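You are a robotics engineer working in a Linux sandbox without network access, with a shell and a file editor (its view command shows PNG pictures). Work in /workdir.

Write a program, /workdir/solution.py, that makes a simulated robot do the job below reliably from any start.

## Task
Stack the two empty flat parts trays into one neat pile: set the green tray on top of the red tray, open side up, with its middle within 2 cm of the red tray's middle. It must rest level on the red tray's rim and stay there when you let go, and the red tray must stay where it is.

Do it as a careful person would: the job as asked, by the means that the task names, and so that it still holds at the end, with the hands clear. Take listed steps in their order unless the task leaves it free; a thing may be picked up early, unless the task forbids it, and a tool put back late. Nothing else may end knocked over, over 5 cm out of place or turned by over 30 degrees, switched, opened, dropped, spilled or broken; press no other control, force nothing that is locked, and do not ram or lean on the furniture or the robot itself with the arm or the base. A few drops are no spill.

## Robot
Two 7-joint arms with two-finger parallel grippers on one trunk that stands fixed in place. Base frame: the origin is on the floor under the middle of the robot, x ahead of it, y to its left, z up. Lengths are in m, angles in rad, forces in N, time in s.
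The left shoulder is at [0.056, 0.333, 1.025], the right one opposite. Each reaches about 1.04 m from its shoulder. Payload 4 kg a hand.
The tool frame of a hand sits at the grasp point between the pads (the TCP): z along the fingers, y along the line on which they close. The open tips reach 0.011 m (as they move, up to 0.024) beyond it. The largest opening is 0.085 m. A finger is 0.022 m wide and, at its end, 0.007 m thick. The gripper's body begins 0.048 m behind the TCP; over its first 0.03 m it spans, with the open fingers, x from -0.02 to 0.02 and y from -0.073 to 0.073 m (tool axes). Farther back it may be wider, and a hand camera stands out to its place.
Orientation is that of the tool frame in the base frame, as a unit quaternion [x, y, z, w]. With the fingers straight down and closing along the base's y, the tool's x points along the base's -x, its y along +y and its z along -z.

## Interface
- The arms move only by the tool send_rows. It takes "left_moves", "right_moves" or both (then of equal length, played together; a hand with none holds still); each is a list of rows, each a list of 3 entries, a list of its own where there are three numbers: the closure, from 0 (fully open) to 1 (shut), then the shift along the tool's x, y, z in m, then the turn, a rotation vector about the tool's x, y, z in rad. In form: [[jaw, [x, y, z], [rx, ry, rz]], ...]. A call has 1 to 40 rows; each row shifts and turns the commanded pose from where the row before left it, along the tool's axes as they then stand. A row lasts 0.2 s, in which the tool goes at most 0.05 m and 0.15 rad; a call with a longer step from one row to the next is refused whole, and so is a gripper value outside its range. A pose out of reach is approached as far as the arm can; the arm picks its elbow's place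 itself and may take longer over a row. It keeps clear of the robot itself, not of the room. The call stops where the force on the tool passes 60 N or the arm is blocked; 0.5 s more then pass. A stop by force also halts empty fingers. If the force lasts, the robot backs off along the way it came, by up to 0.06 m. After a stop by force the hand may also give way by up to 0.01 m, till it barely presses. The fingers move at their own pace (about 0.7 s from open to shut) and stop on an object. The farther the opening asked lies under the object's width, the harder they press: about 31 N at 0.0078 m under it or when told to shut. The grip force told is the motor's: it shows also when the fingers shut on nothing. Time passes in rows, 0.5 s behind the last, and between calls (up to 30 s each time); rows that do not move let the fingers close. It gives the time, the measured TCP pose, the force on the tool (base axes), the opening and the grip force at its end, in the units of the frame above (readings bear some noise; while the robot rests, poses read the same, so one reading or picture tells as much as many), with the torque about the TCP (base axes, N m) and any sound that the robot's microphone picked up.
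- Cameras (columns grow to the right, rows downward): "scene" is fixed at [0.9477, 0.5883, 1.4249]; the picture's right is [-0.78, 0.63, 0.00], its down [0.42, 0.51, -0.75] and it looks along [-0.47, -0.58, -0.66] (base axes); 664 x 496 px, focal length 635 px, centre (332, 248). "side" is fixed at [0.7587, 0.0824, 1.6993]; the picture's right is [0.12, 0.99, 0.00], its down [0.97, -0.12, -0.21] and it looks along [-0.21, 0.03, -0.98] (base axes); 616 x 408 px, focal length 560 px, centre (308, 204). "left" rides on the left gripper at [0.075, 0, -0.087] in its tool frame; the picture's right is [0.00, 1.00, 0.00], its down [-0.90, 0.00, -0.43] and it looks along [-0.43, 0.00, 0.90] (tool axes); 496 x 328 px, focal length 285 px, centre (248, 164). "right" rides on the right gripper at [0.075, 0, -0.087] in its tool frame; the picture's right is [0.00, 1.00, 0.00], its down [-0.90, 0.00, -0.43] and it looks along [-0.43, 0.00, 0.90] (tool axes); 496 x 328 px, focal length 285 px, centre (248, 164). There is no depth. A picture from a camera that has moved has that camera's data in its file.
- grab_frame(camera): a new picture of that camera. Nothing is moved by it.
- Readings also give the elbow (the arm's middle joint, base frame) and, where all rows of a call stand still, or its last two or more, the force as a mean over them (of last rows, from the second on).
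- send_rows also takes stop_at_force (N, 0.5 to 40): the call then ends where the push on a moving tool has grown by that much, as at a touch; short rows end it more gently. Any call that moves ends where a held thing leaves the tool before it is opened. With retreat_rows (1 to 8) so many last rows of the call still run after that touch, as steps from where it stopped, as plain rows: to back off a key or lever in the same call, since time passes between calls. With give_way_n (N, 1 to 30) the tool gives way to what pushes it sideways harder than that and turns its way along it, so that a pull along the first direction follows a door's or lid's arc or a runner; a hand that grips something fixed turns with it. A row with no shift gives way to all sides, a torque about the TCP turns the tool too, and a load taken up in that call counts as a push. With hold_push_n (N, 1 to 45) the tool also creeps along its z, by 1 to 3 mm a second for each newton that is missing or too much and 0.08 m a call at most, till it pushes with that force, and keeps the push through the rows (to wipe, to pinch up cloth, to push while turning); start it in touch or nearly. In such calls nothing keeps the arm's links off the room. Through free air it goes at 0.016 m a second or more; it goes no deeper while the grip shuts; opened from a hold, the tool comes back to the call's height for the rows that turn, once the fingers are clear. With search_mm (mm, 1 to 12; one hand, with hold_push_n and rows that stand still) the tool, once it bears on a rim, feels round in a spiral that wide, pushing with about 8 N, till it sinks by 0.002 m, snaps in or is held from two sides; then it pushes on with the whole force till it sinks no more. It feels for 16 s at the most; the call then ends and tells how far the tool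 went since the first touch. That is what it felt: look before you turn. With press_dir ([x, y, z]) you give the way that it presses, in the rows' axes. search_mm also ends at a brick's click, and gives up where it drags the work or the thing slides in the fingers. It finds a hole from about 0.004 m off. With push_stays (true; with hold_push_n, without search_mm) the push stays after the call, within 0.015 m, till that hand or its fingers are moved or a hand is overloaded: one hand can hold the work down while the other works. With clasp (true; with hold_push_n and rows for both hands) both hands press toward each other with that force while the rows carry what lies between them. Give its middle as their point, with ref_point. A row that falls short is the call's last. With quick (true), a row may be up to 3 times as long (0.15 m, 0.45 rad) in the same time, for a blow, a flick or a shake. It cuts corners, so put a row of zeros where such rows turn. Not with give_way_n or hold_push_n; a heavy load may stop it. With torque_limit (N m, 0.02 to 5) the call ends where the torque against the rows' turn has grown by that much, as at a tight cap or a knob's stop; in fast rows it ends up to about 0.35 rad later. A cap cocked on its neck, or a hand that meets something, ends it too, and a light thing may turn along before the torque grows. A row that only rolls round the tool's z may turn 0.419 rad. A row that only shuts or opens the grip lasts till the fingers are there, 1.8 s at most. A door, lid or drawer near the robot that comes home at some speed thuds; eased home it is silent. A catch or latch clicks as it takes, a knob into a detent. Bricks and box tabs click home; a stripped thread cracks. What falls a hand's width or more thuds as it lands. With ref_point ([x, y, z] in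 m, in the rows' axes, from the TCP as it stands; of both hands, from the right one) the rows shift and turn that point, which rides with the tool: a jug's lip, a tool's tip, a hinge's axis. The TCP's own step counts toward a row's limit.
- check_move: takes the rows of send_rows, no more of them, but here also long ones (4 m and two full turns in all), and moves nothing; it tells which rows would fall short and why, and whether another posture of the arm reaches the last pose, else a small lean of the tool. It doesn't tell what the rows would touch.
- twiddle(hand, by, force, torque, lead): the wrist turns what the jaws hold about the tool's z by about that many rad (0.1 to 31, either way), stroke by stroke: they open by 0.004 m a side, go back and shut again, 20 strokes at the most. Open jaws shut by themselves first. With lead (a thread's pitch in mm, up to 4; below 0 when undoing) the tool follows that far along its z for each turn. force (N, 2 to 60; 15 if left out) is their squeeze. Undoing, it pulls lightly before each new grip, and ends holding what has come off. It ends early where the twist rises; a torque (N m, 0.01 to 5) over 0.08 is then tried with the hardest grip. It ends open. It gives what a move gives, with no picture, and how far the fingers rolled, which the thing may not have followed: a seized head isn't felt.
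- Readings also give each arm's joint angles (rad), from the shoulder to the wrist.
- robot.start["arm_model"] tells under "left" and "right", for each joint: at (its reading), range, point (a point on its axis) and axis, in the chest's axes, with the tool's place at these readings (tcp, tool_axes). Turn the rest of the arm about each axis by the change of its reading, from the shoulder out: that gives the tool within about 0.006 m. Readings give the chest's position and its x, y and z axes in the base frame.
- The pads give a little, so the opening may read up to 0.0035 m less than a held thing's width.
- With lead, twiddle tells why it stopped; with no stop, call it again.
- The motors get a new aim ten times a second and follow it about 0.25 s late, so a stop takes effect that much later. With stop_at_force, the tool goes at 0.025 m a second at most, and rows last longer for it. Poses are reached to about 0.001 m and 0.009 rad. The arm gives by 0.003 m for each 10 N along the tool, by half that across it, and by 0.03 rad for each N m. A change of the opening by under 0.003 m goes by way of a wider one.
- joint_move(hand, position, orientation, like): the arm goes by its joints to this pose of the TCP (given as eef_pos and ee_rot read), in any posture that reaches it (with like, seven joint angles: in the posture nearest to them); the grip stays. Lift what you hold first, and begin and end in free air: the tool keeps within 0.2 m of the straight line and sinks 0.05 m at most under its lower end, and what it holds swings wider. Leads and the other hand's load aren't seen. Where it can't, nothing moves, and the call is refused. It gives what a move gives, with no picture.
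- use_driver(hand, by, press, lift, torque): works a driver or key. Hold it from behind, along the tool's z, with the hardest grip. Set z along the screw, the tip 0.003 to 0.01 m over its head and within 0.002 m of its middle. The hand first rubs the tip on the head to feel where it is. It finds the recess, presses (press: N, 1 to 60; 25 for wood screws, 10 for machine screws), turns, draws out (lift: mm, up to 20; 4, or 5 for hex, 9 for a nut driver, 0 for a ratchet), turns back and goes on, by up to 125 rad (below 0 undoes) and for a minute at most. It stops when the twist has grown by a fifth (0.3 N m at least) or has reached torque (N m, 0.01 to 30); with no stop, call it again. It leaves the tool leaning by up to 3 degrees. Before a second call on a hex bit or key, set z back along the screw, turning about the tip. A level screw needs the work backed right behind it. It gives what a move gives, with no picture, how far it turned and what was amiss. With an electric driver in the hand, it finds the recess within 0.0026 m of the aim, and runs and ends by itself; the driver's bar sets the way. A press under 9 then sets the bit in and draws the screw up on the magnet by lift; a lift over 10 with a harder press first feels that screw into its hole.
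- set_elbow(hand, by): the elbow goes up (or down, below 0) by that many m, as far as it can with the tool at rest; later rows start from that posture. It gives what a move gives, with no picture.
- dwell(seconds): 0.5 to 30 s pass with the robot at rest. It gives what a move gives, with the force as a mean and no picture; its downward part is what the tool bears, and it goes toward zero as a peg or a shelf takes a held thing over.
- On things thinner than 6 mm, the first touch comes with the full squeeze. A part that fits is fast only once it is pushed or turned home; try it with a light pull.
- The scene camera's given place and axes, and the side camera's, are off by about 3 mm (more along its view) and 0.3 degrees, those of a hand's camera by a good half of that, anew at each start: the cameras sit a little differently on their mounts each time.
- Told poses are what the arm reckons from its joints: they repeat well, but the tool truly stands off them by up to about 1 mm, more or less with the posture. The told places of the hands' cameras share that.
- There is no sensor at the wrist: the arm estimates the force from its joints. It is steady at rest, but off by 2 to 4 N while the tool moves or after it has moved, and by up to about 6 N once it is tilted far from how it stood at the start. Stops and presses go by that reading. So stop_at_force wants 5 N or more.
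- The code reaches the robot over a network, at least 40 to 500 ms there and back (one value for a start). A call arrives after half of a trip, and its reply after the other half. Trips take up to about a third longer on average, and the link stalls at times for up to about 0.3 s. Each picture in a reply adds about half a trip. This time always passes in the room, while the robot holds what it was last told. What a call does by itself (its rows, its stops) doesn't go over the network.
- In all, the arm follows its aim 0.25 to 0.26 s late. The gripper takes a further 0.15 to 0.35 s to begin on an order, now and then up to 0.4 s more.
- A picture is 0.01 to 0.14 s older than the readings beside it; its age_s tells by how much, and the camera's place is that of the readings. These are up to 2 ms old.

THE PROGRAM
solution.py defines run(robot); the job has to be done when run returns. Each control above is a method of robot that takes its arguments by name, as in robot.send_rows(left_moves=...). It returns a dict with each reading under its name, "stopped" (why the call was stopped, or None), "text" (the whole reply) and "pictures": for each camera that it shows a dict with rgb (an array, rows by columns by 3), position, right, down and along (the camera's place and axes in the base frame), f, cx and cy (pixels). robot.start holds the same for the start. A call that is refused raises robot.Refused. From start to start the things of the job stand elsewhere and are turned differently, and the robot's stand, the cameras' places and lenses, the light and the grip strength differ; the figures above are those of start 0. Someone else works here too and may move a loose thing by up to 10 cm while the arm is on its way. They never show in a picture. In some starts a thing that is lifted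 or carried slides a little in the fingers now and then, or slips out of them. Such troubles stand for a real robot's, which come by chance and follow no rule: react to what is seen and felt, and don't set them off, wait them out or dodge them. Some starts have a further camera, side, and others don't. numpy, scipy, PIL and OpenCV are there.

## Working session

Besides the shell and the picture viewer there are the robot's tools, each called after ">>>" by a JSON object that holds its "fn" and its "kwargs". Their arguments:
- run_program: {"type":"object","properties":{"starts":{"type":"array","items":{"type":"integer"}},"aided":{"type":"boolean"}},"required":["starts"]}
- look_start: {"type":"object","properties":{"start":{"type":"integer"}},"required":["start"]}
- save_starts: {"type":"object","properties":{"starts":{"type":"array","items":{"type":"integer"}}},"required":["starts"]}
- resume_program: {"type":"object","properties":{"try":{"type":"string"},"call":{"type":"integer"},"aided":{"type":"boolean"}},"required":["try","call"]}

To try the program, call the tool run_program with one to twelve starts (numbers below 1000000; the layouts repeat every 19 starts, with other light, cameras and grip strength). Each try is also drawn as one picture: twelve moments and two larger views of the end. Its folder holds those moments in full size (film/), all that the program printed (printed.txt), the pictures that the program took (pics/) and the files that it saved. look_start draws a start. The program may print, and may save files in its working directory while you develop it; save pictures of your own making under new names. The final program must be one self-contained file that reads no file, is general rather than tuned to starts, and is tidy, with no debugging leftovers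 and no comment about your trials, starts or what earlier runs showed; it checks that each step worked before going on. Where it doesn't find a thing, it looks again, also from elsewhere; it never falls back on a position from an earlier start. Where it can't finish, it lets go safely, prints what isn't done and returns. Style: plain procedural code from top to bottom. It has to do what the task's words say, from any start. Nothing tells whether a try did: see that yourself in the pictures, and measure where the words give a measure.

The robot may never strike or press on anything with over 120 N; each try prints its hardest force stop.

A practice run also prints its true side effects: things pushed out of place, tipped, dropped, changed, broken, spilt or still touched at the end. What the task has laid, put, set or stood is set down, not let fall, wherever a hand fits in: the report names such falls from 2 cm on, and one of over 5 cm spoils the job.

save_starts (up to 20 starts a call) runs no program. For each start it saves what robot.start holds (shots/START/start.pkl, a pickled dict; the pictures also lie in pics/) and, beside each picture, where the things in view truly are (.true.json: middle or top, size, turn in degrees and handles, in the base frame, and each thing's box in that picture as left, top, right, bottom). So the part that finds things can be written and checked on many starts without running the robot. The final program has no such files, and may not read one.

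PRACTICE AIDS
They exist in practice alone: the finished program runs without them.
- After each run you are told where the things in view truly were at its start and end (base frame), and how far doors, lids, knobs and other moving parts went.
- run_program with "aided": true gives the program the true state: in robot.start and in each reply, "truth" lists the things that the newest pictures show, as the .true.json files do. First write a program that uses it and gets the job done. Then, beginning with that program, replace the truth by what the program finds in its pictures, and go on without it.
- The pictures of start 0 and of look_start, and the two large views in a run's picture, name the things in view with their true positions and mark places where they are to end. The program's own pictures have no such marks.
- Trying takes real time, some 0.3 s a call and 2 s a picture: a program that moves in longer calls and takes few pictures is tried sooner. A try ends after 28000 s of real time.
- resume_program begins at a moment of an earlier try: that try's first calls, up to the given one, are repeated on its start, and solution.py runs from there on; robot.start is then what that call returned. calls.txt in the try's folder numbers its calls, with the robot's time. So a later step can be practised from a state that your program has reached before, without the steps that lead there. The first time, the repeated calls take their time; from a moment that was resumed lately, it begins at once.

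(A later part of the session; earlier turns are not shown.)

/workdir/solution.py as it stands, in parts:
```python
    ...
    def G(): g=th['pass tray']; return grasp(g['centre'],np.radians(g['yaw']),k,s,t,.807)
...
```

View /workdir/pics/hand.png

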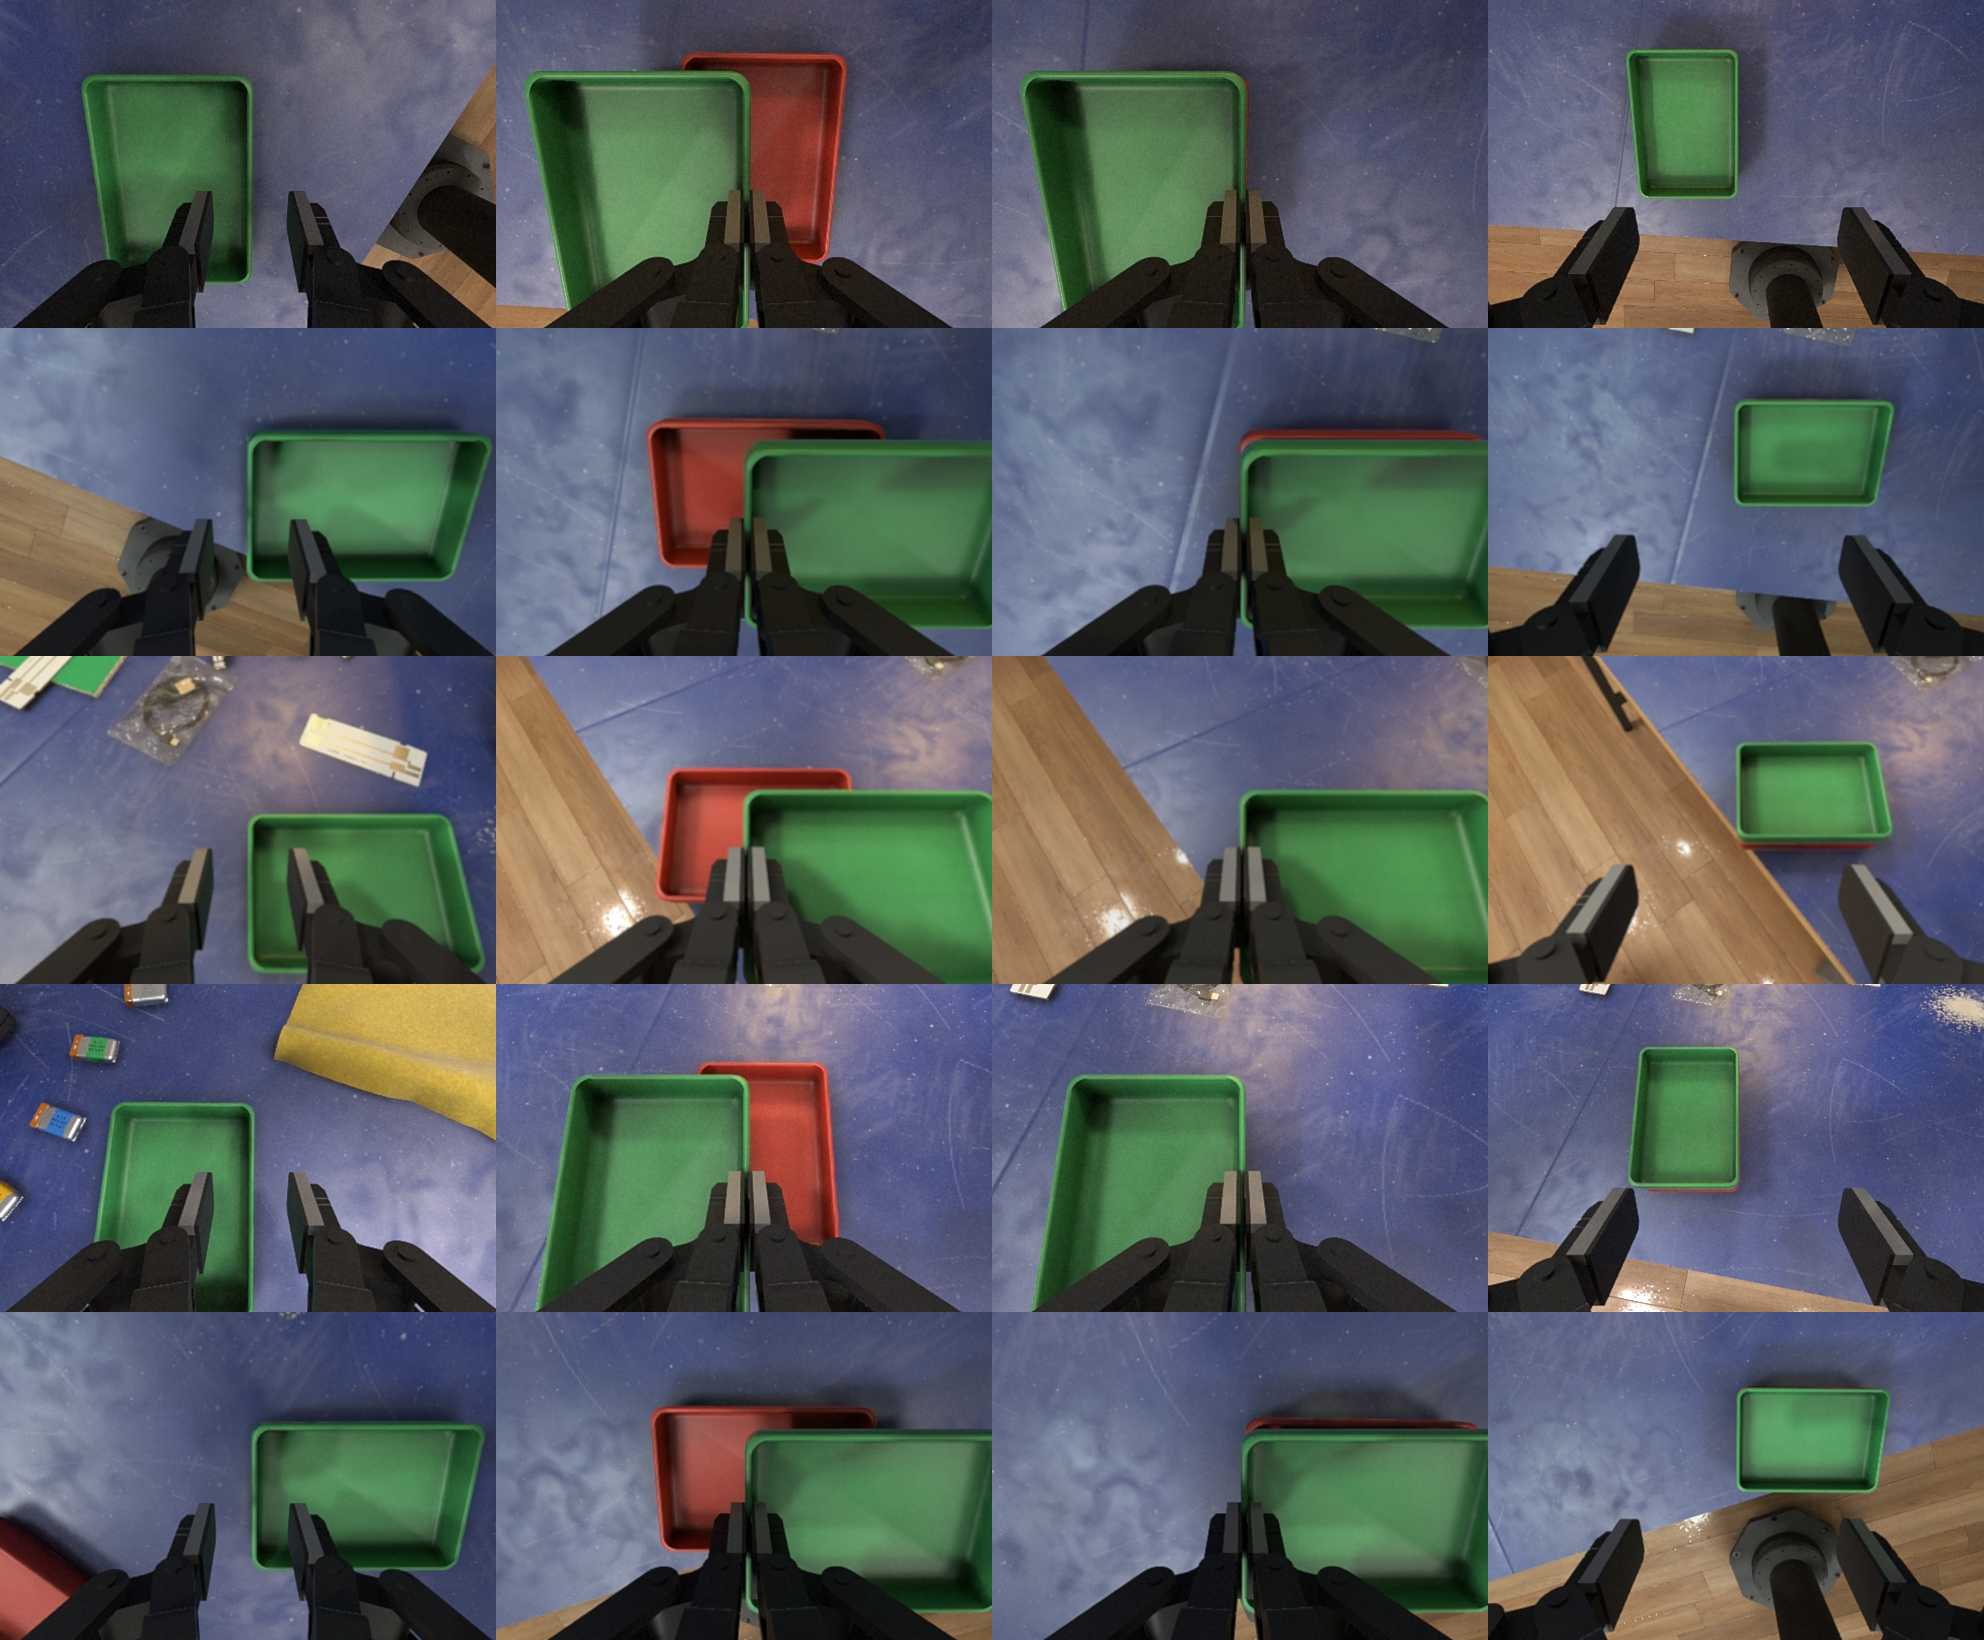

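View /workdir/pics/sc.png

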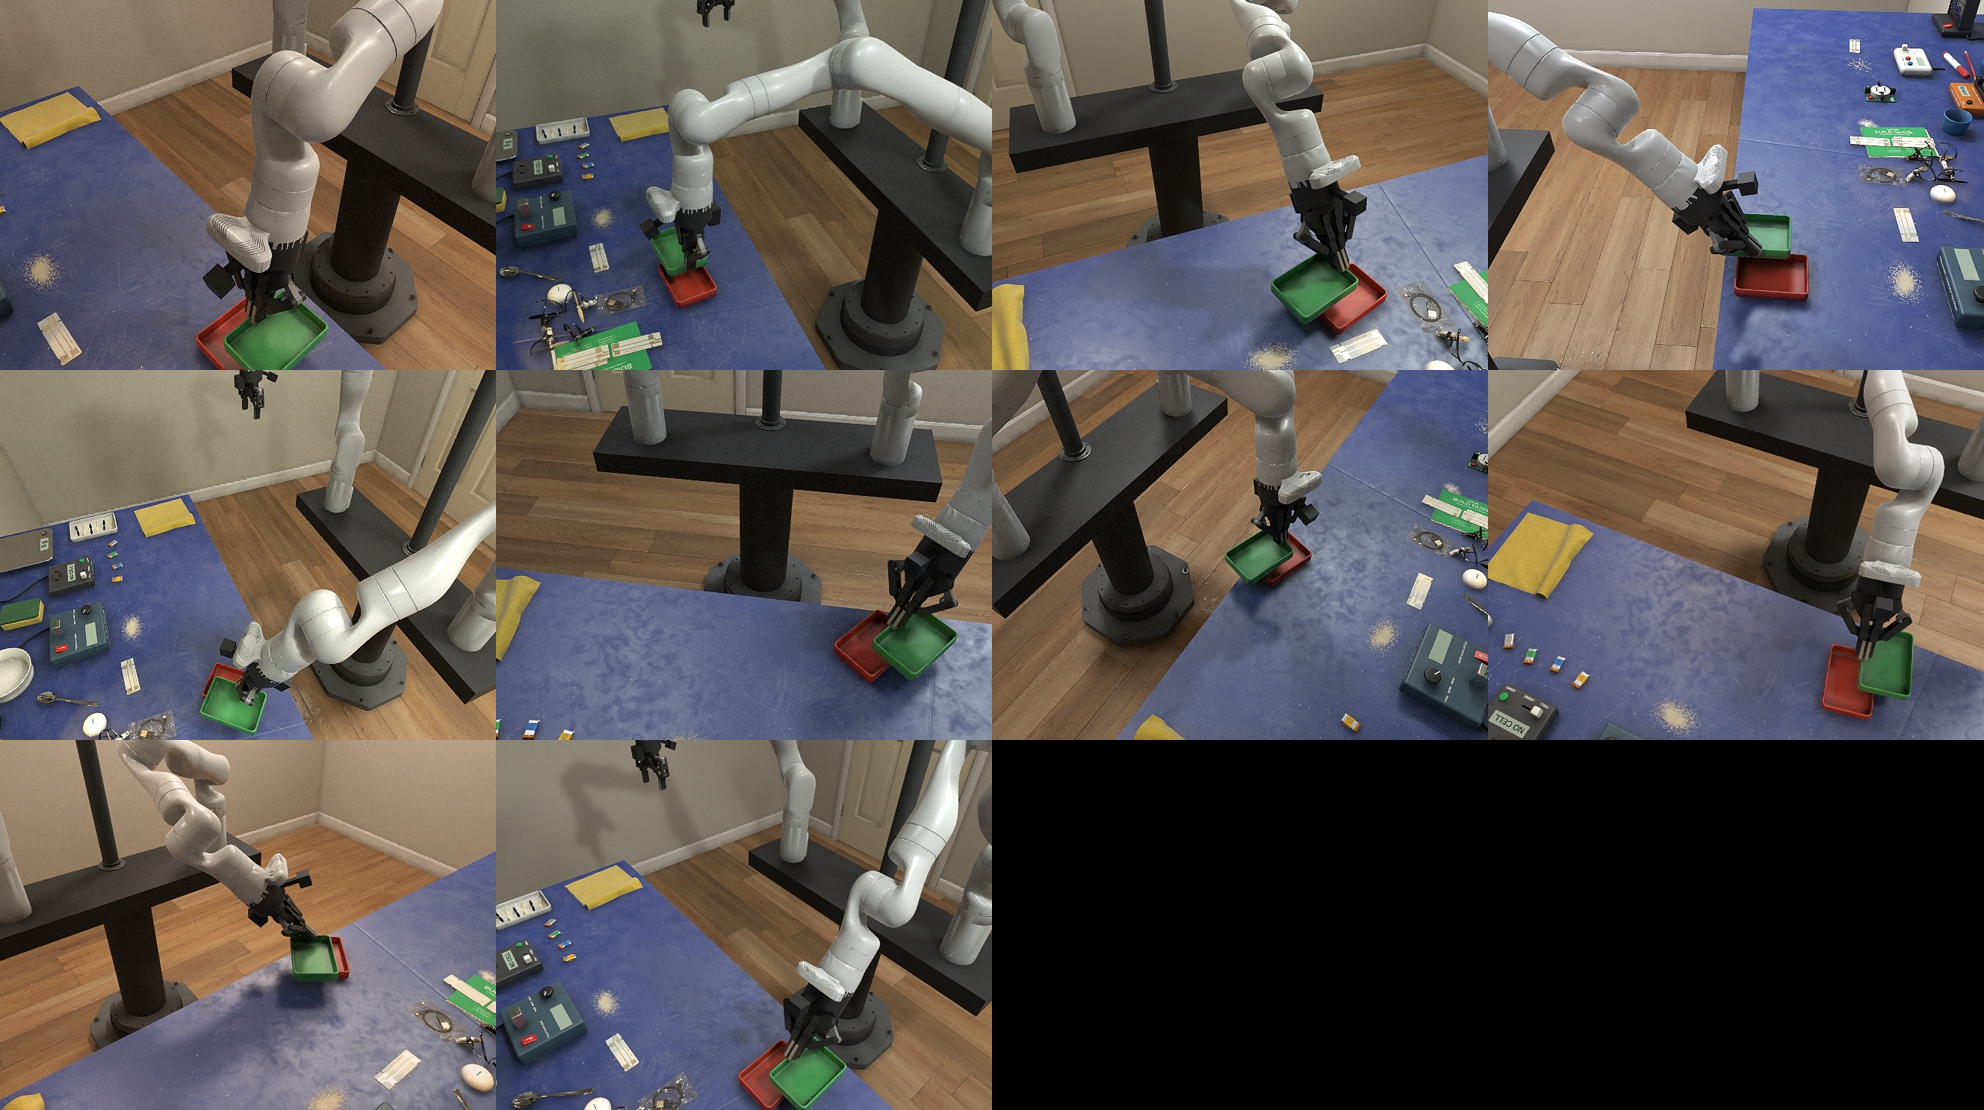

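```bash
cd /workdir; cat > dev/vision.py <<'E'
import cv2
import numpy as np
from scipy.ndimage import map_coordinates
from scipy.optimize import least_squares
from scipy.spatial.transform import Rotation

LENGTH, WIDTH, HEIGHT, WALL = 0.120, 0.085, 0.022, 0.003
CORNER = 0.010
UP = np.array([0.0, 0.0, 1.0])
HANDS = ("left", "right")
SHOULDER = {"left": np.array([0.06, 0.33, 1.025]), "right": np.array([0.06, -0.33, 1.025])}
WRIST = 0.31
CELL = 0.004
GRID_X, GRID_Y = np.arange(0.35, 1.25, CELL), np.arange(-0.9, 0.9, CELL)


# ---------------------------------------------------------------- geometry

def frame(position=(0, 0, 0), turn=(0, 0, 0)):
    """The 4 x 4 pose with this position and rotation vector."""
    pose = np.eye(4)
    pose[:3, :3] = Rotation.from_rotvec(turn).as_matrix()
    pose[:3, 3] = position
    return pose


def apply(pose, points):
    return points @ pose[:3, :3].T + pose[:3, 3]


def yaw_of(pose):
    return np.arctan2(pose[1, 0], pose[0, 0])


def tilt_of(pose):
    return np.arccos(np.clip(pose[2, 2], -1, 1))


def tool_pose(reading, hand):
    return frame(reading[hand + "_eef_pos"], Rotation.from_quat(reading[hand + "_ee_rot"]).as_rotvec())


def tray_box(pose, margin):
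    return pose, np.array([LENGTH, WIDTH, HEIGHT]) / 2 + margin


def link_box(start, end, radius):
    turn = Rotation.align_vectors([end - start], [UP])[0].as_rotvec()
    return frame((start + end) / 2, turn), np.array([radius, radius, np.linalg.norm(end - start) / 2 + radius])


def robot_boxes(reading, camera):
    """Boxes (pose, half sizes) round those parts of the robot that can hide a tray from this camera."""
    boxes = []
    for hand in HANDS:
        tool, gap = tool_pose(reading, hand), reading[hand + "_width"] / 2
        parts = []
        for side in (-1, 1):
            parts += [((0, side * (gap + 0.004), 0.0), (0.012, 0.005, 0.025)),
                      ((0, side * (gap + 0.010), -0.015), (0.015, 0.011, 0.02)),
                      ((0, side * 0.037, -0.055), (0.02, 0.037, 0.03))]
        if camera != hand:
            parts += [((0.025, 0, -0.125), (0.075, 0.048, 0.065)), ((0, 0, -0.26), (0.055, 0.06, 0.11))]
            elbow = np.array(reading[hand + "_elbow"])
            boxes += [link_box(SHOULDER[hand], elbow, 0.06), link_box(elbow, apply(tool, -WRIST * UP), 0.06)]
        boxes += [(tool @ frame(middle), np.array(half)) for middle, half in parts]
    return boxes


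def hidden(eye, points, boxes):
    """Which points have a box between themselves and the eye."""
    result = np.zeros(len(points), bool)
    for pose, half in boxes:
        origin = (eye - pose[:3, 3]) @ pose[:3, :3]
        rays = (points - eye) @ pose[:3, :3] + 1e-12
        near, far = (-half - origin) / rays, (half - origin) / rays
        enter, leave = np.minimum(near, far).max(axis=1), np.maximum(near, far).min(axis=1)
        result |= (enter < leave) & (enter < 1) & (leave > 0)
    return result


# ---------------------------------------------------------------- seeing

def make_view(camera, picture, reading):
    red, green, blue = cv2.split(cv2.GaussianBlur(picture["rgb"].astype(np.float32), (0, 0), 0.7))
    axes = Rotation.from_matrix(np.column_stack([picture["right"], picture["down"], picture["along"]]))
    return {
        "on_hand": camera in HANDS,
        "pose": frame(picture["position"], axes.as_rotvec()),
        "f": picture["f"],
        "centre": np.array([picture["cx"], picture["cy"]]) - 0.5,
        "boxes": robot_boxes(reading, camera),
        "is": {"green": (green - np.maximum(red, blue)) / (green + 15) - 0.11,
               "red": (red - green - 1.5 * np.abs(green - blue)) / (red + 15) - 0.2,
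               "bench": (blue - green) / (blue + 15)},
        "chroma": {"green": green - (red + blue) / 2, "red": red - 1.5 * green + 0.5 * blue},
        "rgb": picture["rgb"],
    }


def project(view, points):
    local = (points - view["pose"][:3, 3]) @ view["pose"][:3, :3]
    return view["centre"] + view["f"] * local[:, :2] / np.maximum(local[:, 2:], 1e-3)


def in_sight(view, points, boxes=()):
    pixels = project(view, points)
    inside = np.all((pixels > 4) & (pixels < 2 * view["centre"] - 4), axis=1)
    inside[inside] = ~hidden(view["pose"][:3, 3], points[inside], view["boxes"] + list(boxes))
    return inside


def sample(image, pixels):
    return map_coordinates(image, [pixels[..., 1], pixels[..., 0]], order=1, mode="nearest")


def outline(pose, eye):
    """Points of the tray's outline as seen from the eye, and the outline's direction there, in tray axes."""
    points, directions = [], []
    eye = apply(np.linalg.inv(pose), eye)
    for wall in range(4):
        axes = frame(turn=UP * wall * np.pi / 2)
        out, along = axes[:3, 0], axes[:3, 1]
        depth, span = (WIDTH / 2, LENGTH / 2) if wall % 2 else (LENGTH / 2, WIDTH / 2)
        level = -HEIGHT / 2 + BOTTOM if eye @ out > depth else HEIGHT / 2 - TOP
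        for place in np.linspace(CORNER - span, span - CORNER, int(span / 0.002)):
            points.append(out * depth + along * place + UP * level)
            directions.append(along)
    return np.array(points), np.array(directions)
TOP=0.0; BOTTOM=0.0


def find_edges(view, colour, pose, others, reach):
    """Where the tray's colour ends near its expected outline: tray points, pixels, normals, count looked for."""
    eye = view["pose"][:3, 3]
    points, directions = outline(pose, eye)
    seen = in_sight(view, apply(pose, points), others)
    points, directions = points[seen], directions[seen]
    pixels = project(view, apply(pose, points))
    normals = (project(view, apply(pose, points + 0.001 * directions)) - pixels)[:, ::-1] * [1, -1]
    normals /= np.linalg.norm(normals, axis=1, keepdims=True)
    normals *= np.sign(np.sum(normals * (pixels - project(view, pose[None, :3, 3])), axis=1, keepdims=True))
    span = 3 + reach * view["f"] / np.linalg.norm(pose[:3, 3] - eye)
    steps = np.arange(-span, span, 0.5)
    coloured = sample(view["is"][colour], pixels[:, None] + steps[:, None] * normals[:, None]) > 0
    ends = coloured[:, :-5] & coloured[:, 2:-3] & ~coloured[:, 3:-2] & ~coloured[:, 5:]
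    found = ends.any(axis=1)
    offsets = steps[2:-3][np.argmin(np.where(ends, np.abs(steps[2:-3]), np.inf), axis=1)]
    pixels = pixels + offsets[:, None] * normals
    steps = np.arange(-2.5, 2.6, 0.5)
    profile = sample(view["chroma"][colour], pixels[:, None] + steps[:, None] * normals[:, None])
    weights = np.maximum(-np.diff(profile, axis=1), 0) ** 3 + 1e-9
    pixels += (weights @ (steps[1:] - 0.25) / weights.sum(axis=1))[:, None] * normals
    return points[found], pixels[found], normals[found], len(points)


def fit(views, guesses, spreads, reaches=(0.012, 0.006, 0.003)):
    colours = list(guesses)
    camera_spread = {True: [1e-5] * 6 + [0.3], False: [0.005] * 3 + [0.006] * 3 + [0.4]}
    scale = np.concatenate([spreads[c] for c in colours] + [camera_spread[v["on_hand"]] for v in views])

    def unpack(x):
        trays, cameras = np.split(x * scale, [6 * len(colours)])
        poses = {c: guesses[c] @ frame(d[:3], d[3:]) for c, d in zip(colours, trays.reshape(-1, 6))}
        return poses, [dict(v, pose=v["pose"] @ frame(d[:3], d[3:6]), growth=d[6])
                       for v, d in zip(views, cameras.reshape(-1, 7))]

    def misses(x):
        poses, moved = unpack(x)
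        return [np.sum((project(moved[i], apply(poses[c], points)) - pixels) * normals, axis=1) + moved[i]["growth"]
                for (i, c), (points, pixels, normals, _) in edges.items()]

    def residuals(x, soft):
        miss = np.concatenate(misses(x)) / soft
        return np.concatenate([np.sign(miss) * np.sqrt(np.log1p(miss ** 2)) * max(1, soft ** 0.5) * 0.7, x])

    x = np.zeros(len(scale))
    for reach in reaches:
        poses, moved = unpack(x)
        edges = {(i, c): find_edges(v, c, poses[c], [tray_box(poses[o], 0.002) for o in colours if o != c], reach)
                 for i, v in enumerate(moved) for c in colours}
        x = least_squares(residuals, x, args=(max(0.7, 300 * reach),), max_nfev=25, ftol=1e-4).x
    support = {c: [] for c in colours}
    for (i, c), miss in zip(edges, misses(x)):
        support[c].append((int(np.sum(np.abs(miss) < 1.5)), edges[i, c][3]))
    global DBG
    DBG = (edges, misses(x), unpack(x)[1])
    return unpack(x)[0], support
E
cat > dev/t1.py <<'E'
import sys,pickle,time; sys.path.insert(0,'dev')
import vision as V, numpy as np, cv2
from vision import *
np.set_printoptions(precision=1,suppress=True,linewidth=200)
def tp(t): return frame(t['centre'],UP*np.radians(t['yaw']))
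def err(a,b):
    d=np.linalg.inv(b)@a; return np.r_[(a[:3,3]-b[:3,3])*1e3,np.degrees(Rotation.from_matrix(d[:3,:3]).as_rotvec())]
tiles=[]
for i in [0,3,4,6,7,8,10,12,15,17]:
    for e in pickle.load(open(f'runs/003_start{i}/log.pkl','rb')):
        if e['tag'] not in sys.argv[1].split(','): continue
        views=[make_view(c,p,e['state']) for c,p in e['pics'].items() if c!='side']
        g={'green':tp(e['green']),'red':tp(e['red'])}
        t=time.time()
        P,s=fit(views,g,{'green':[.01]*3+[.05]*3,'red':[.01]*3+[.002,.002,.05]})
        eg,er=err(P['green'],g['green']),err(P['red'],g['red'])
        print(i,e['tag'],eg,er[[0,1,2,5]],(eg-er)[:3],s['green'],s['red'],'grow',np.array([v['growth'] for v in V.DBG[2]]),'rms',[round(float(np.median(np.abs(m))),2) for m in V.DBG[1] if len(m)],round(time.time()-t,1))
        if i in(0,3,15) and e['tag']==sys.argv[1].split(',')[-1]:
          for k,v in enumerate(V.DBG[2]):
            c=project(v,g['green'][None,:3,3])[0]
            Z=1.3 if k==0 else 3; o=np.zeros(2) if k==0 else c-[107,71]
            im=cv2.warpAffine(v['rgb'],np.array([[Z,0,-o[0]*Z],[0,Z,-o[1]*Z]]),(644,426),flags=cv2.INTER_CUBIC)
            if k==0:
                u=np.stack(np.meshgrid(np.arange(644),np.arange(426)),-1).reshape(-1,2)/Z
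                pts=apply(v['pose'],np.c_[(u-v['centre'])/v['f'],np.ones(len(u))]*.3)
                im[hidden(v['pose'][:3,3],pts,v['boxes']).reshape(426,644),2]=120
            for ((j,col),E),m in zip(V.DBG[0].items(),V.DBG[1]):
                if j==k:
                    for p,mm in zip(E[1],m): cv2.circle(im,tuple(np.round((p-o)*Z).astype(int).tolist()),1,(255,255,0) if abs(mm)<1.5 else (255,0,255),-1)
            tiles.append(im)
cv2.imwrite('pics/fit.png',np.vstack([np.hstack(tiles[k:k+2]) for k in range(0,6,2)])[...,::-1])
E
python3 dev/t1.py hover,near,beside
```

```text
0 hover [-0.5 -1.   1.4  0.4  0.1  0.1] [-1.   0.8  2.  -0.2] [ 0.5 -1.8 -0.6] [(101, 101), (102, 102)] [(0, 0), (83, 83)] grow [-0.  -0.7] rms [0.07, 0.13, 0.11] 0.1
0 near [-0.5 -1.1  0.1  0.9  0.1  0. ] [-1.1  0.7  0.1 -0.2] [ 0.6 -1.8  0. ] [(71, 71), (85, 85)] [(0, 0), (83, 83)] grow [ 0.  -0.7] rms [0.09, 0.12, 0.13] 0.0
0 beside [ 0.1 -1.8  1.7 -1.8  0.   0.1] [ 0.5 -1.4  0.2 -0.5] [-0.4 -0.4  1.5] [(51, 51), (33, 33)] [(50, 50), (19, 19)] grow [ 0.  -0.3] rms [0.08, 0.09, 0.08, 0.08] 0.1
3 hover [ 1.1 -1.8  1.6  0.8 -0.6 -0. ] [ 2.5  0.2  3.4 -0.5] [-1.5 -2.  -1.8] [(102, 102), (102, 102)] [(0, 0), (102, 102)] grow [-0.2 -0.8] rms [0.2, 0.13, 0.16] 0.1
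3 near [ 0.3 -2.7  2.  -0.3  0.7 -0.5] [ 1.8 -3.9  0.1 -0.4] [-1.5  1.2  1.9] [(72, 72), (67, 67)] [(0, 0), (102, 102)] grow [-0.  -0.6] rms [0.08, 0.12, 0.15] 0.1
3 beside [ 0.8 -1.4  1.8 -0.2 -0.4 -0. ] [ 0.8 -2.   1.6 -0.1] [-0.   0.6  0.2] [(37, 42), (20, 20)] [(51, 51), (61, 61)] grow [ 0.  -0.3] rms [0.17, 0.14, 0.1, 0.16] 0.1
4 hover [ 1.9  1.3 -3.   0.4 -1.4 -0.1] [ 5.3  0.3 -2.8 -0.3] [-3.4  1.  -0.2] [(102, 102), (101, 102)] [(0, 0), (102, 102)] grow [-0.3 -0.9] rms [0.28, 0.22, 0.12] 0.1
4 near [ 1.4  1.1 -3.5  0.4 -0.6 -0.1] [ 5.   0.5 -2.5 -0.2] [-3.5  0.6 -1. ] [(62, 62), (93, 94)] [(0, 0), (102, 102)] grow [ 0.  -0.9] rms [0.07, 0.17, 0.09] 0.1
4 beside [ 1.4  0.9 -1.7  0.7  0.2 -0.1] [ 1.5  0.7 -2.5  0. ] [-0.   0.2  0.8] [(36, 36), (74, 74)] [(53, 53), (62, 62)] grow [-0.  -0.7] rms [0.09, 0.06, 0.23, 0.11] 0.0
6 hover [-0.5 -1.2 -0.8  0.2 -0.7 -0.4] [-1.3 -1.1 -1.3 -0.8] [ 0.8 -0.1  0.5] [(99, 99), (102, 102)] [(80, 80), (95, 102)] grow [-0.  -1.1] rms [0.24, 0.28, 0.27, 0.23] 0.1
6 near [-0.9 -0.6  0.2 -0.9 -0.8 -0.5] [-2.1 -0.3 -0.5 -0.6] [ 1.2 -0.3  0.7] [(58, 58), (79, 84)] [(22, 23), (82, 102)] grow [-0.1 -0.9] rms [0.08, 0.06, 0.19, 0.4] 0.1
6 beside [-0.7 -1.   0.  -2.2 -1.6 -0.8] [-1.7 -1.2  1.3 -0.6] [ 1.   0.2 -1.3] [(48, 48), (40, 44)] [(48, 48), (63, 66)] grow [-0.  -0.4] rms [0.09, 0.08, 0.11, 0.22] 0.1
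7 hover [-0.2  2.6 -0.8  0.5 -0.3 -0.2] [1.3 3.  3.4 0.6] [-1.5 -0.4 -4.2] [(98, 98), (94, 94)] [(0, 0), (102, 102)] grow [ 0.  -0.8] rms [0.06, 0.17, 0.31] 0.1
7 near [-0.1  2.5 -0.5 -0.1 -0.2 -0.3] [1.1 2.8 3.7 0.7] [-1.2 -0.2 -4.2] [(63, 63), (74, 74)] [(0, 0), (102, 102)] grow [ 0.  -0.8] rms [0.05, 0.15, 0.31] 0.1
7 beside [-1.6  1.5 -0.8 -0.6  0.1  0.2] [-0.9  0.5 -3.5  0.3] [-0.7  1.   2.7] [(50, 50), (68, 68)] [(49, 49), (12, 12)] grow [-0.  -0.2] rms [0.03, 0.05, 0.1, 0.14] 0.1
8 hover [-1.4 -0.4 -1.4  2.4 -0.1  0.3] [-8.6  0.1 -9.6  0.2] [ 7.1 -0.5  8.2] [(99, 99), (102, 102)] [(0, 0), (102, 102)] grow [-0.1 -0.4] rms [0.12, 0.25, 0.1] 0.1
8 near [-1.  -1.3 -2.1  2.1  0.3  0.5] [ -9.6  -0.4 -12.5   0.3] [ 8.6 -0.9 10.4] [(61, 61), (80, 80)] [(0, 0), (102, 102)] grow [-0.  -0.3] rms [0.17, 0.33, 0.13] 0.0
8 beside [-1.3 -1.7 -0.1 -1.1  0.3  0.1] [-0.7 -2.  -0.8  0.1] [-0.6  0.2  0.7] [(50, 50), (63, 63)] [(49, 49), (67, 69)] grow [-0.  -0.6] rms [0.07, 0.06, 0.1, 0.11] 0.1
10 hover [-0.5 -3.3 -2.3 -1.3 -1.3 -0. ] [-3.9 -0.1 -6.8 -0.5] [ 3.4 -3.2  4.5] [(102, 102), (102, 102)] [(51, 52), (40, 40)] grow [-0.1 -0.3] rms [0.16, 0.11, 0.3, 0.16] 0.1
10 near [-1.  -3.5 -3.  -0.1 -1.4  0.1] [ 1.8 -8.5  4.5 -0.3] [-2.8  4.9 -7.6] [(70, 70), (87, 87)] [(10, 10), (41, 41)] grow [-0.1 -0.1] rms [0.08, 0.17, 0.21, 0.16] 0.1
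10 beside [-2.1 -2.8  1.8  0.1 -0.2 -0.6] [-1.7 -3.4  3.3 -0.3] [-0.3  0.6 -1.4] [(41, 47), (74, 74)] [(51, 51), (42, 42)] grow [-0.  -0.6] rms [0.29, 0.08, 0.19, 0.11] 0.1
12 hover [-0.1 -2.8  1.8  1.6  0.7  0.3] [ 0.1 -1.8  4.2  0. ] [-0.2 -1.  -2.4] [(100, 100), (98, 98)] [(0, 0), (102, 102)] grow [ 0.1 -0.6] rms [0.11, 0.15, 0.21] 0.1
12 near [-0.7 -2.5  2.7  0.8  0.6  0.2] [-0.3 -1.6  3.1 -0. ] [-0.4 -1.  -0.4] [(59, 59), (80, 80)] [(0, 0), (102, 102)] grow [ 0.  -0.5] rms [0.1, 0.17, 0.21] 0.0
12 beside [ 0.9 -1.3  3.  -0.1 -0.2  0.2] [ 1.2 -2.   3.   0. ] [-0.3  0.8 -0. ] [(51, 51), (58, 58)] [(49, 49), (69, 69)] grow [ 0.  -0.5] rms [0.05, 0.1, 0.13, 0.14] 0.1
15 hover [ 1.5 -2.2  0.5 -1.2 -2.1 -0.7] [ 0.1  1.  -3.6 -0.2] [ 1.3 -3.1  4. ] [(95, 95), (101, 102)] [(33, 33), (61, 61)] grow [-0.2 -0.5] rms [0.32, 0.1, 0.18, 0.1] 0.1
15 near [-0.1 -2.   0.  -0.4 -1.9 -0.7] [0. 0. 0. 0.] [-0.1 -2.   0. ] [(56, 56), (91, 91)] [(0, 0), (0, 0)] grow [ 0.  -0.4] rms [0.09, 0.17] 0.0
15 beside [-0.  -1.9 -0.6  1.1 -0.9 -0.7] [ 0.6 -2.1  1.2 -0.2] [-0.6  0.2 -1.8] [(37, 43), (83, 83)] [(52, 52), (37, 37)] grow [ 0.  -0.5] rms [0.08, 0.05, 0.11, 0.1] 0.1
17 hover [ 0.4 -0.4  3.1  0.5 -0.3  0.1] [1.3 0.6 4.1 0.1] [-0.9 -1.  -1. ] [(100, 100), (102, 102)] [(0, 0), (95, 95)] grow [ 0.  -0.8] rms [0.05, 0.12, 0.05] 0.1
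17 near [ 0.8 -0.6  2.8  0.6 -0.5  0. ] [1.7 0.5 4.4 0.1] [-0.8 -1.1 -1.6] [(61, 61), (89, 89)] [(0, 0), (95, 95)] grow [ 0.  -0.8] rms [0.08, 0.16, 0.05] 0.1
17 beside [-0.1  0.7  2.8 -0.1 -0.7  0.2] [0.5 0.5 2.6 0.1] [-0.6  0.2  0.3] [(50, 50), (58, 58)] [(49, 49), (52, 55)] grow [ 0.  -0.5] rms [0.06, 0.13, 0.1, 0.09] 0.1
```

View /workdir/pics/fit.png

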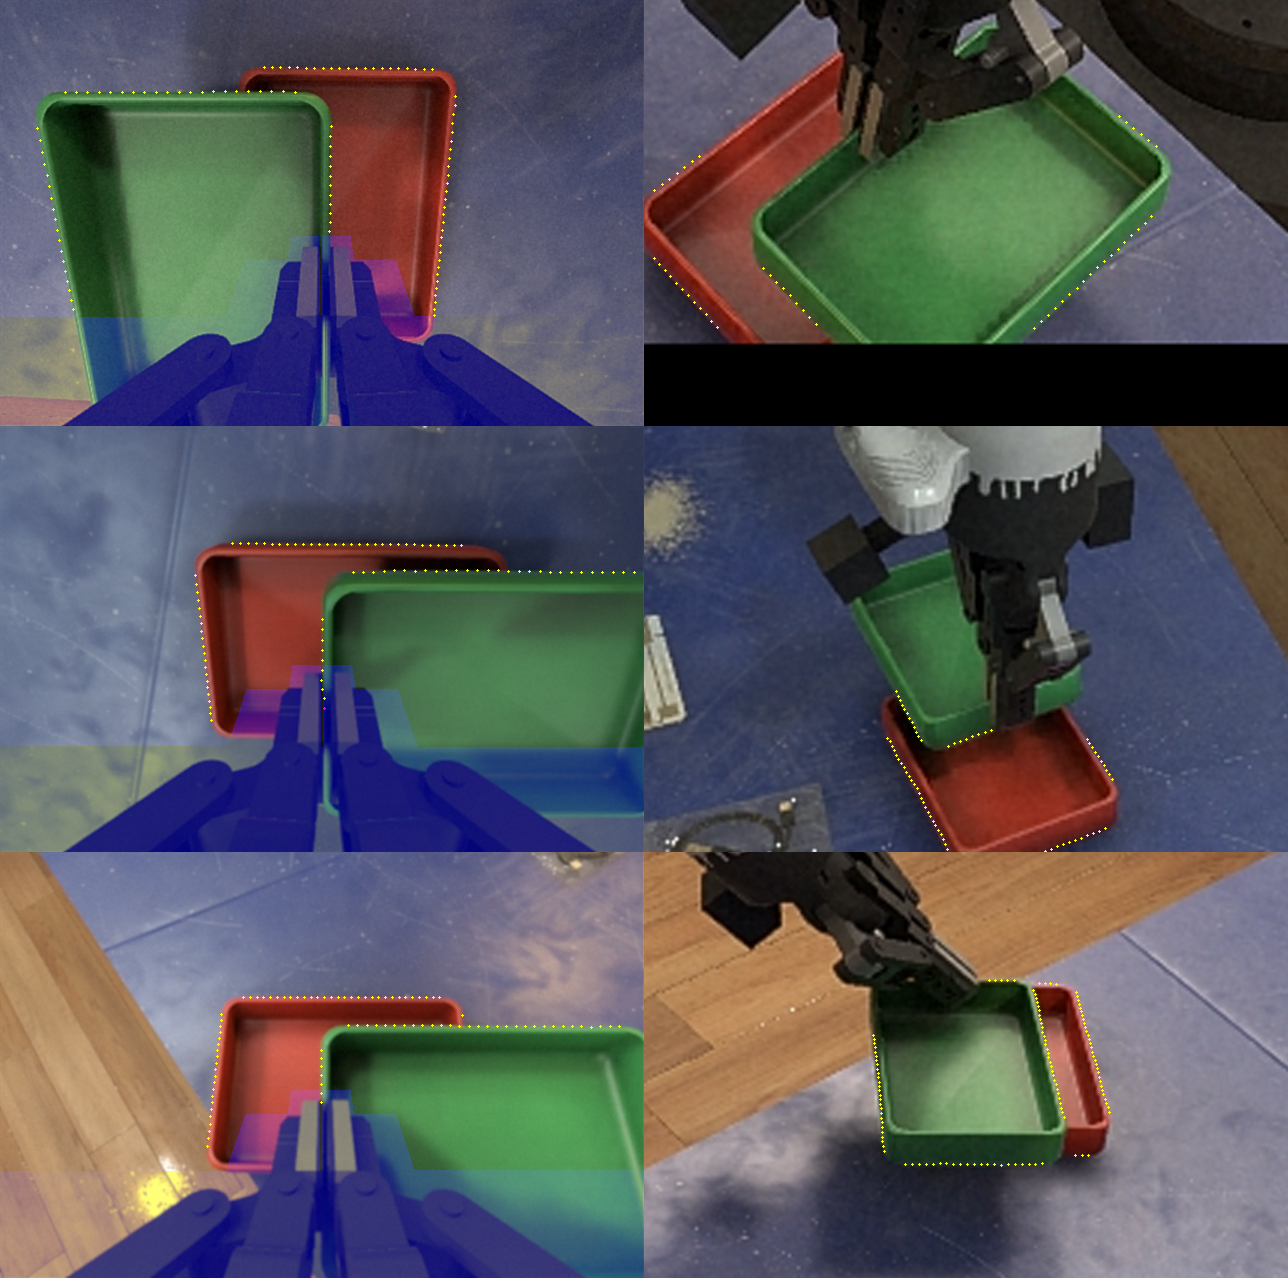

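```bash
cd /workdir; python3 - <<'E'
import re
s=open('dev/vision.py').read()
s=s.replace("""        level = -HEIGHT / 2 + BOTTOM if eye @ out > depth else HEIGHT / 2 - TOP
""","""        inset, level = FOOT_EDGE if eye @ out > depth else RIM_EDGE
""").replace("points.append(out * depth + along","points.append(out * (depth - inset) + along").replace("TOP=0.0; BOTTOM=0.0\n","").replace("CORNER = 0.010\n","CORNER = 0.010\nRIM_EDGE, FOOT_EDGE = (0.0, 0.011), (0.0, -0.011)\n").replace("((0.025, 0, -0.125), (0.075, 0.048, 0.065))","((0.015, 0, -0.125), (0.085, 0.048, 0.065))")
open('dev/vision.py','w').write(s)
E
cat > dev/t2.py <<'E'
import sys,pickle,time; sys.path.insert(0,'dev')
import vision as V, numpy as np, cv2
from vision import *
from scipy.optimize import minimize
np.set_printoptions(precision=2,suppress=True,linewidth=200)
def tp(t): return frame(t['centre'],UP*np.radians(t['yaw']))
D=[]
for i in [0,3,4,6,7,8,10,12,15,17]:
    for e in pickle.load(open(f'runs/003_start{i}/log.pkl','rb')):
        if e['tag'] in('hover','near','end'): D.append(([make_view(c,p,e['state']) for c,p in e['pics'].items()],{'green':tp(e['green']),'red':tp(e['red'])},e['tag']))
def ev(x,show=False):
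    V.RIM_EDGE=(x[0]/1e3,.011-x[1]/1e3);V.FOOT_EDGE=(x[2]/1e3,-.011+x[3]/1e3)
    T=[];M=[];G=[];Z=[]
    for views,g,tag in D:
        P,s=fit(views,g,{'green':[.01]*3+[.05]*3,'red':[.01]*3+[.002,.002,.05]},(.006,.003))
        T.append(np.degrees(tilt_of(P['green'])));M+=list(np.minimum(np.concatenate(V.DBG[1])**2,1));G.append([v['growth'] for v in V.DBG[2]][:2]);Z.append((P['green'][2,3]-g['green'][2,3])*1e3)
    print(np.array(x),'tilt',np.sqrt(np.mean(np.square(T))).round(2),np.max(T).round(2),'rms',np.sqrt(np.mean(M)).round(3),np.mean(G,0),'z',np.mean(Z).round(1),np.std(Z).round(1),flush=True)
for x in [(0,0,0,0),(0,.5,0,0),(0,1,0,0),(0,0,0,1),(0,0,0,2),(0,0,1,0),(0,.5,0,1),(0,.5,.5,1),(0,1,0,1),(0,1,0,2),(.3,.5,.5,1),(.3,.5,1,1),(0,.5,0,2)]: ev(x)
E
python3 dev/t2.py
```

```text
[0 0 0 0] tilt 1.23 2.26 rms 0.248 [-0.05 -0.51] z 0.3 1.9
[0.  0.5 0.  0. ] tilt 1.14 2.09 rms 0.24 [-0.04 -0.47] z 0.8 1.9
[0 1 0 0] tilt 1.07 1.96 rms 0.231 [-0.03 -0.43] z 1.3 1.9
[0 0 0 1] tilt 1.06 1.95 rms 0.23 [-0.04 -0.42] z 0.3 1.9
[0 0 0 2] tilt 0.97 2.02 rms 0.216 [-0.04 -0.41] z 0.2 1.9
[0 0 1 0] tilt 0.94 1.94 rms 0.221 [-0.03 -0.32] z 0.7 2.1
[0.  0.5 0.  1. ] tilt 0.99 1.84 rms 0.22 [-0.03 -0.38] z 0.8 1.9
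[0.  0.5 0.5 1. ] tilt 0.85 1.59 rms 0.202 [-0.03 -0.31] z 1.0 1.9
[0 1 0 1] tilt 0.93 1.71 rms 0.212 [-0.03 -0.36] z 1.3 1.9
[0 1 0 2] tilt 0.86 1.82 rms 0.2 [-0.03 -0.34] z 1.2 2.0
[0.3 0.5 0.5 1. ] tilt 0.93 1.77 rms 0.216 [-0.   -0.28] z 1.9 1.9
[0.3 0.5 1.  1. ] tilt 0.83 1.67 rms 0.199 [ 0.  -0.2] z 2.2 2.1
[0.  0.5 0.  2. ] tilt 0.91 1.89 rms 0.208 [-0.04 -0.37] z 0.8 1.9
```

```bash
cd /workdir; sed -i '$d' dev/t2.py; echo 'for x in [(0,.5,1,1),(0,.5,1.5,1),(0,.5,2,1),(0,.5,2.5,0),(0,.5,2,0),(0,.5,1.5,2),(-.3,.5,1.5,1),(-.3,1,1.5,1),(-.3,1,1,1),(-.3,1,2,0),(-.5,1.5,1.5,0),(-.5,1,1,1.5),(0,0,2,1),(-.3,0.5,2,.5)]: ev(x)' >> dev/t2.py; python3 dev/t2.py
```

```text
[0.  0.5 1.  1. ] tilt 0.76 1.53 rms 0.192 [-0.02 -0.22] z 1.2 2.1
[0.  0.5 1.5 1. ] tilt 0.81 2.1 rms 0.19 [ 0.   -0.15] z 1.4 2.2
[0.  0.5 2.  1. ] tilt 0.86 2.04 rms 0.198 [ 0.05 -0.06] z 1.8 2.6
[0.  0.5 2.5 0. ] tilt 1.03 2.64 rms 0.223 [ 0.06 -0.05] z 2.0 2.9
[0.  0.5 2.  0. ] tilt 0.91 2.13 rms 0.213 [ 0.04 -0.13] z 1.7 2.5
[0.  0.5 1.5 2. ] tilt 0.73 1.88 rms 0.178 [ 0.02 -0.08] z 1.8 2.5
[-0.3  0.5  1.5  1. ] tilt 0.8 2.1 rms 0.189 [ 0.02 -0.18] z 0.5 2.4
[-0.3  1.   1.5  1. ] tilt 0.75 2.03 rms 0.183 [ 0.03 -0.15] z 1.0 2.4
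[-0.3  1.   1.   1. ] tilt 0.77 2.13 rms 0.184 [-0.01 -0.23] z 0.8 2.2
[-0.3  1.   2.   0. ] tilt 0.87 2.13 rms 0.203 [ 0.04 -0.13] z 1.2 2.6
[-0.5  1.5  1.5  0. ] tilt 0.76 2.06 rms 0.189 [ 0.02 -0.21] z 0.8 2.5
[-0.5  1.   1.   1.5] tilt 0.75 1.98 rms 0.179 [-0.   -0.24] z 0.3 2.4
[0 0 2 1] tilt 0.92 2.06 rms 0.206 [ 0.03 -0.1 ] z 1.2 2.6
[-0.3  0.5  2.   0.5] tilt 0.85 2.11 rms 0.201 [ 0.03 -0.14] z 0.7 2.6
```

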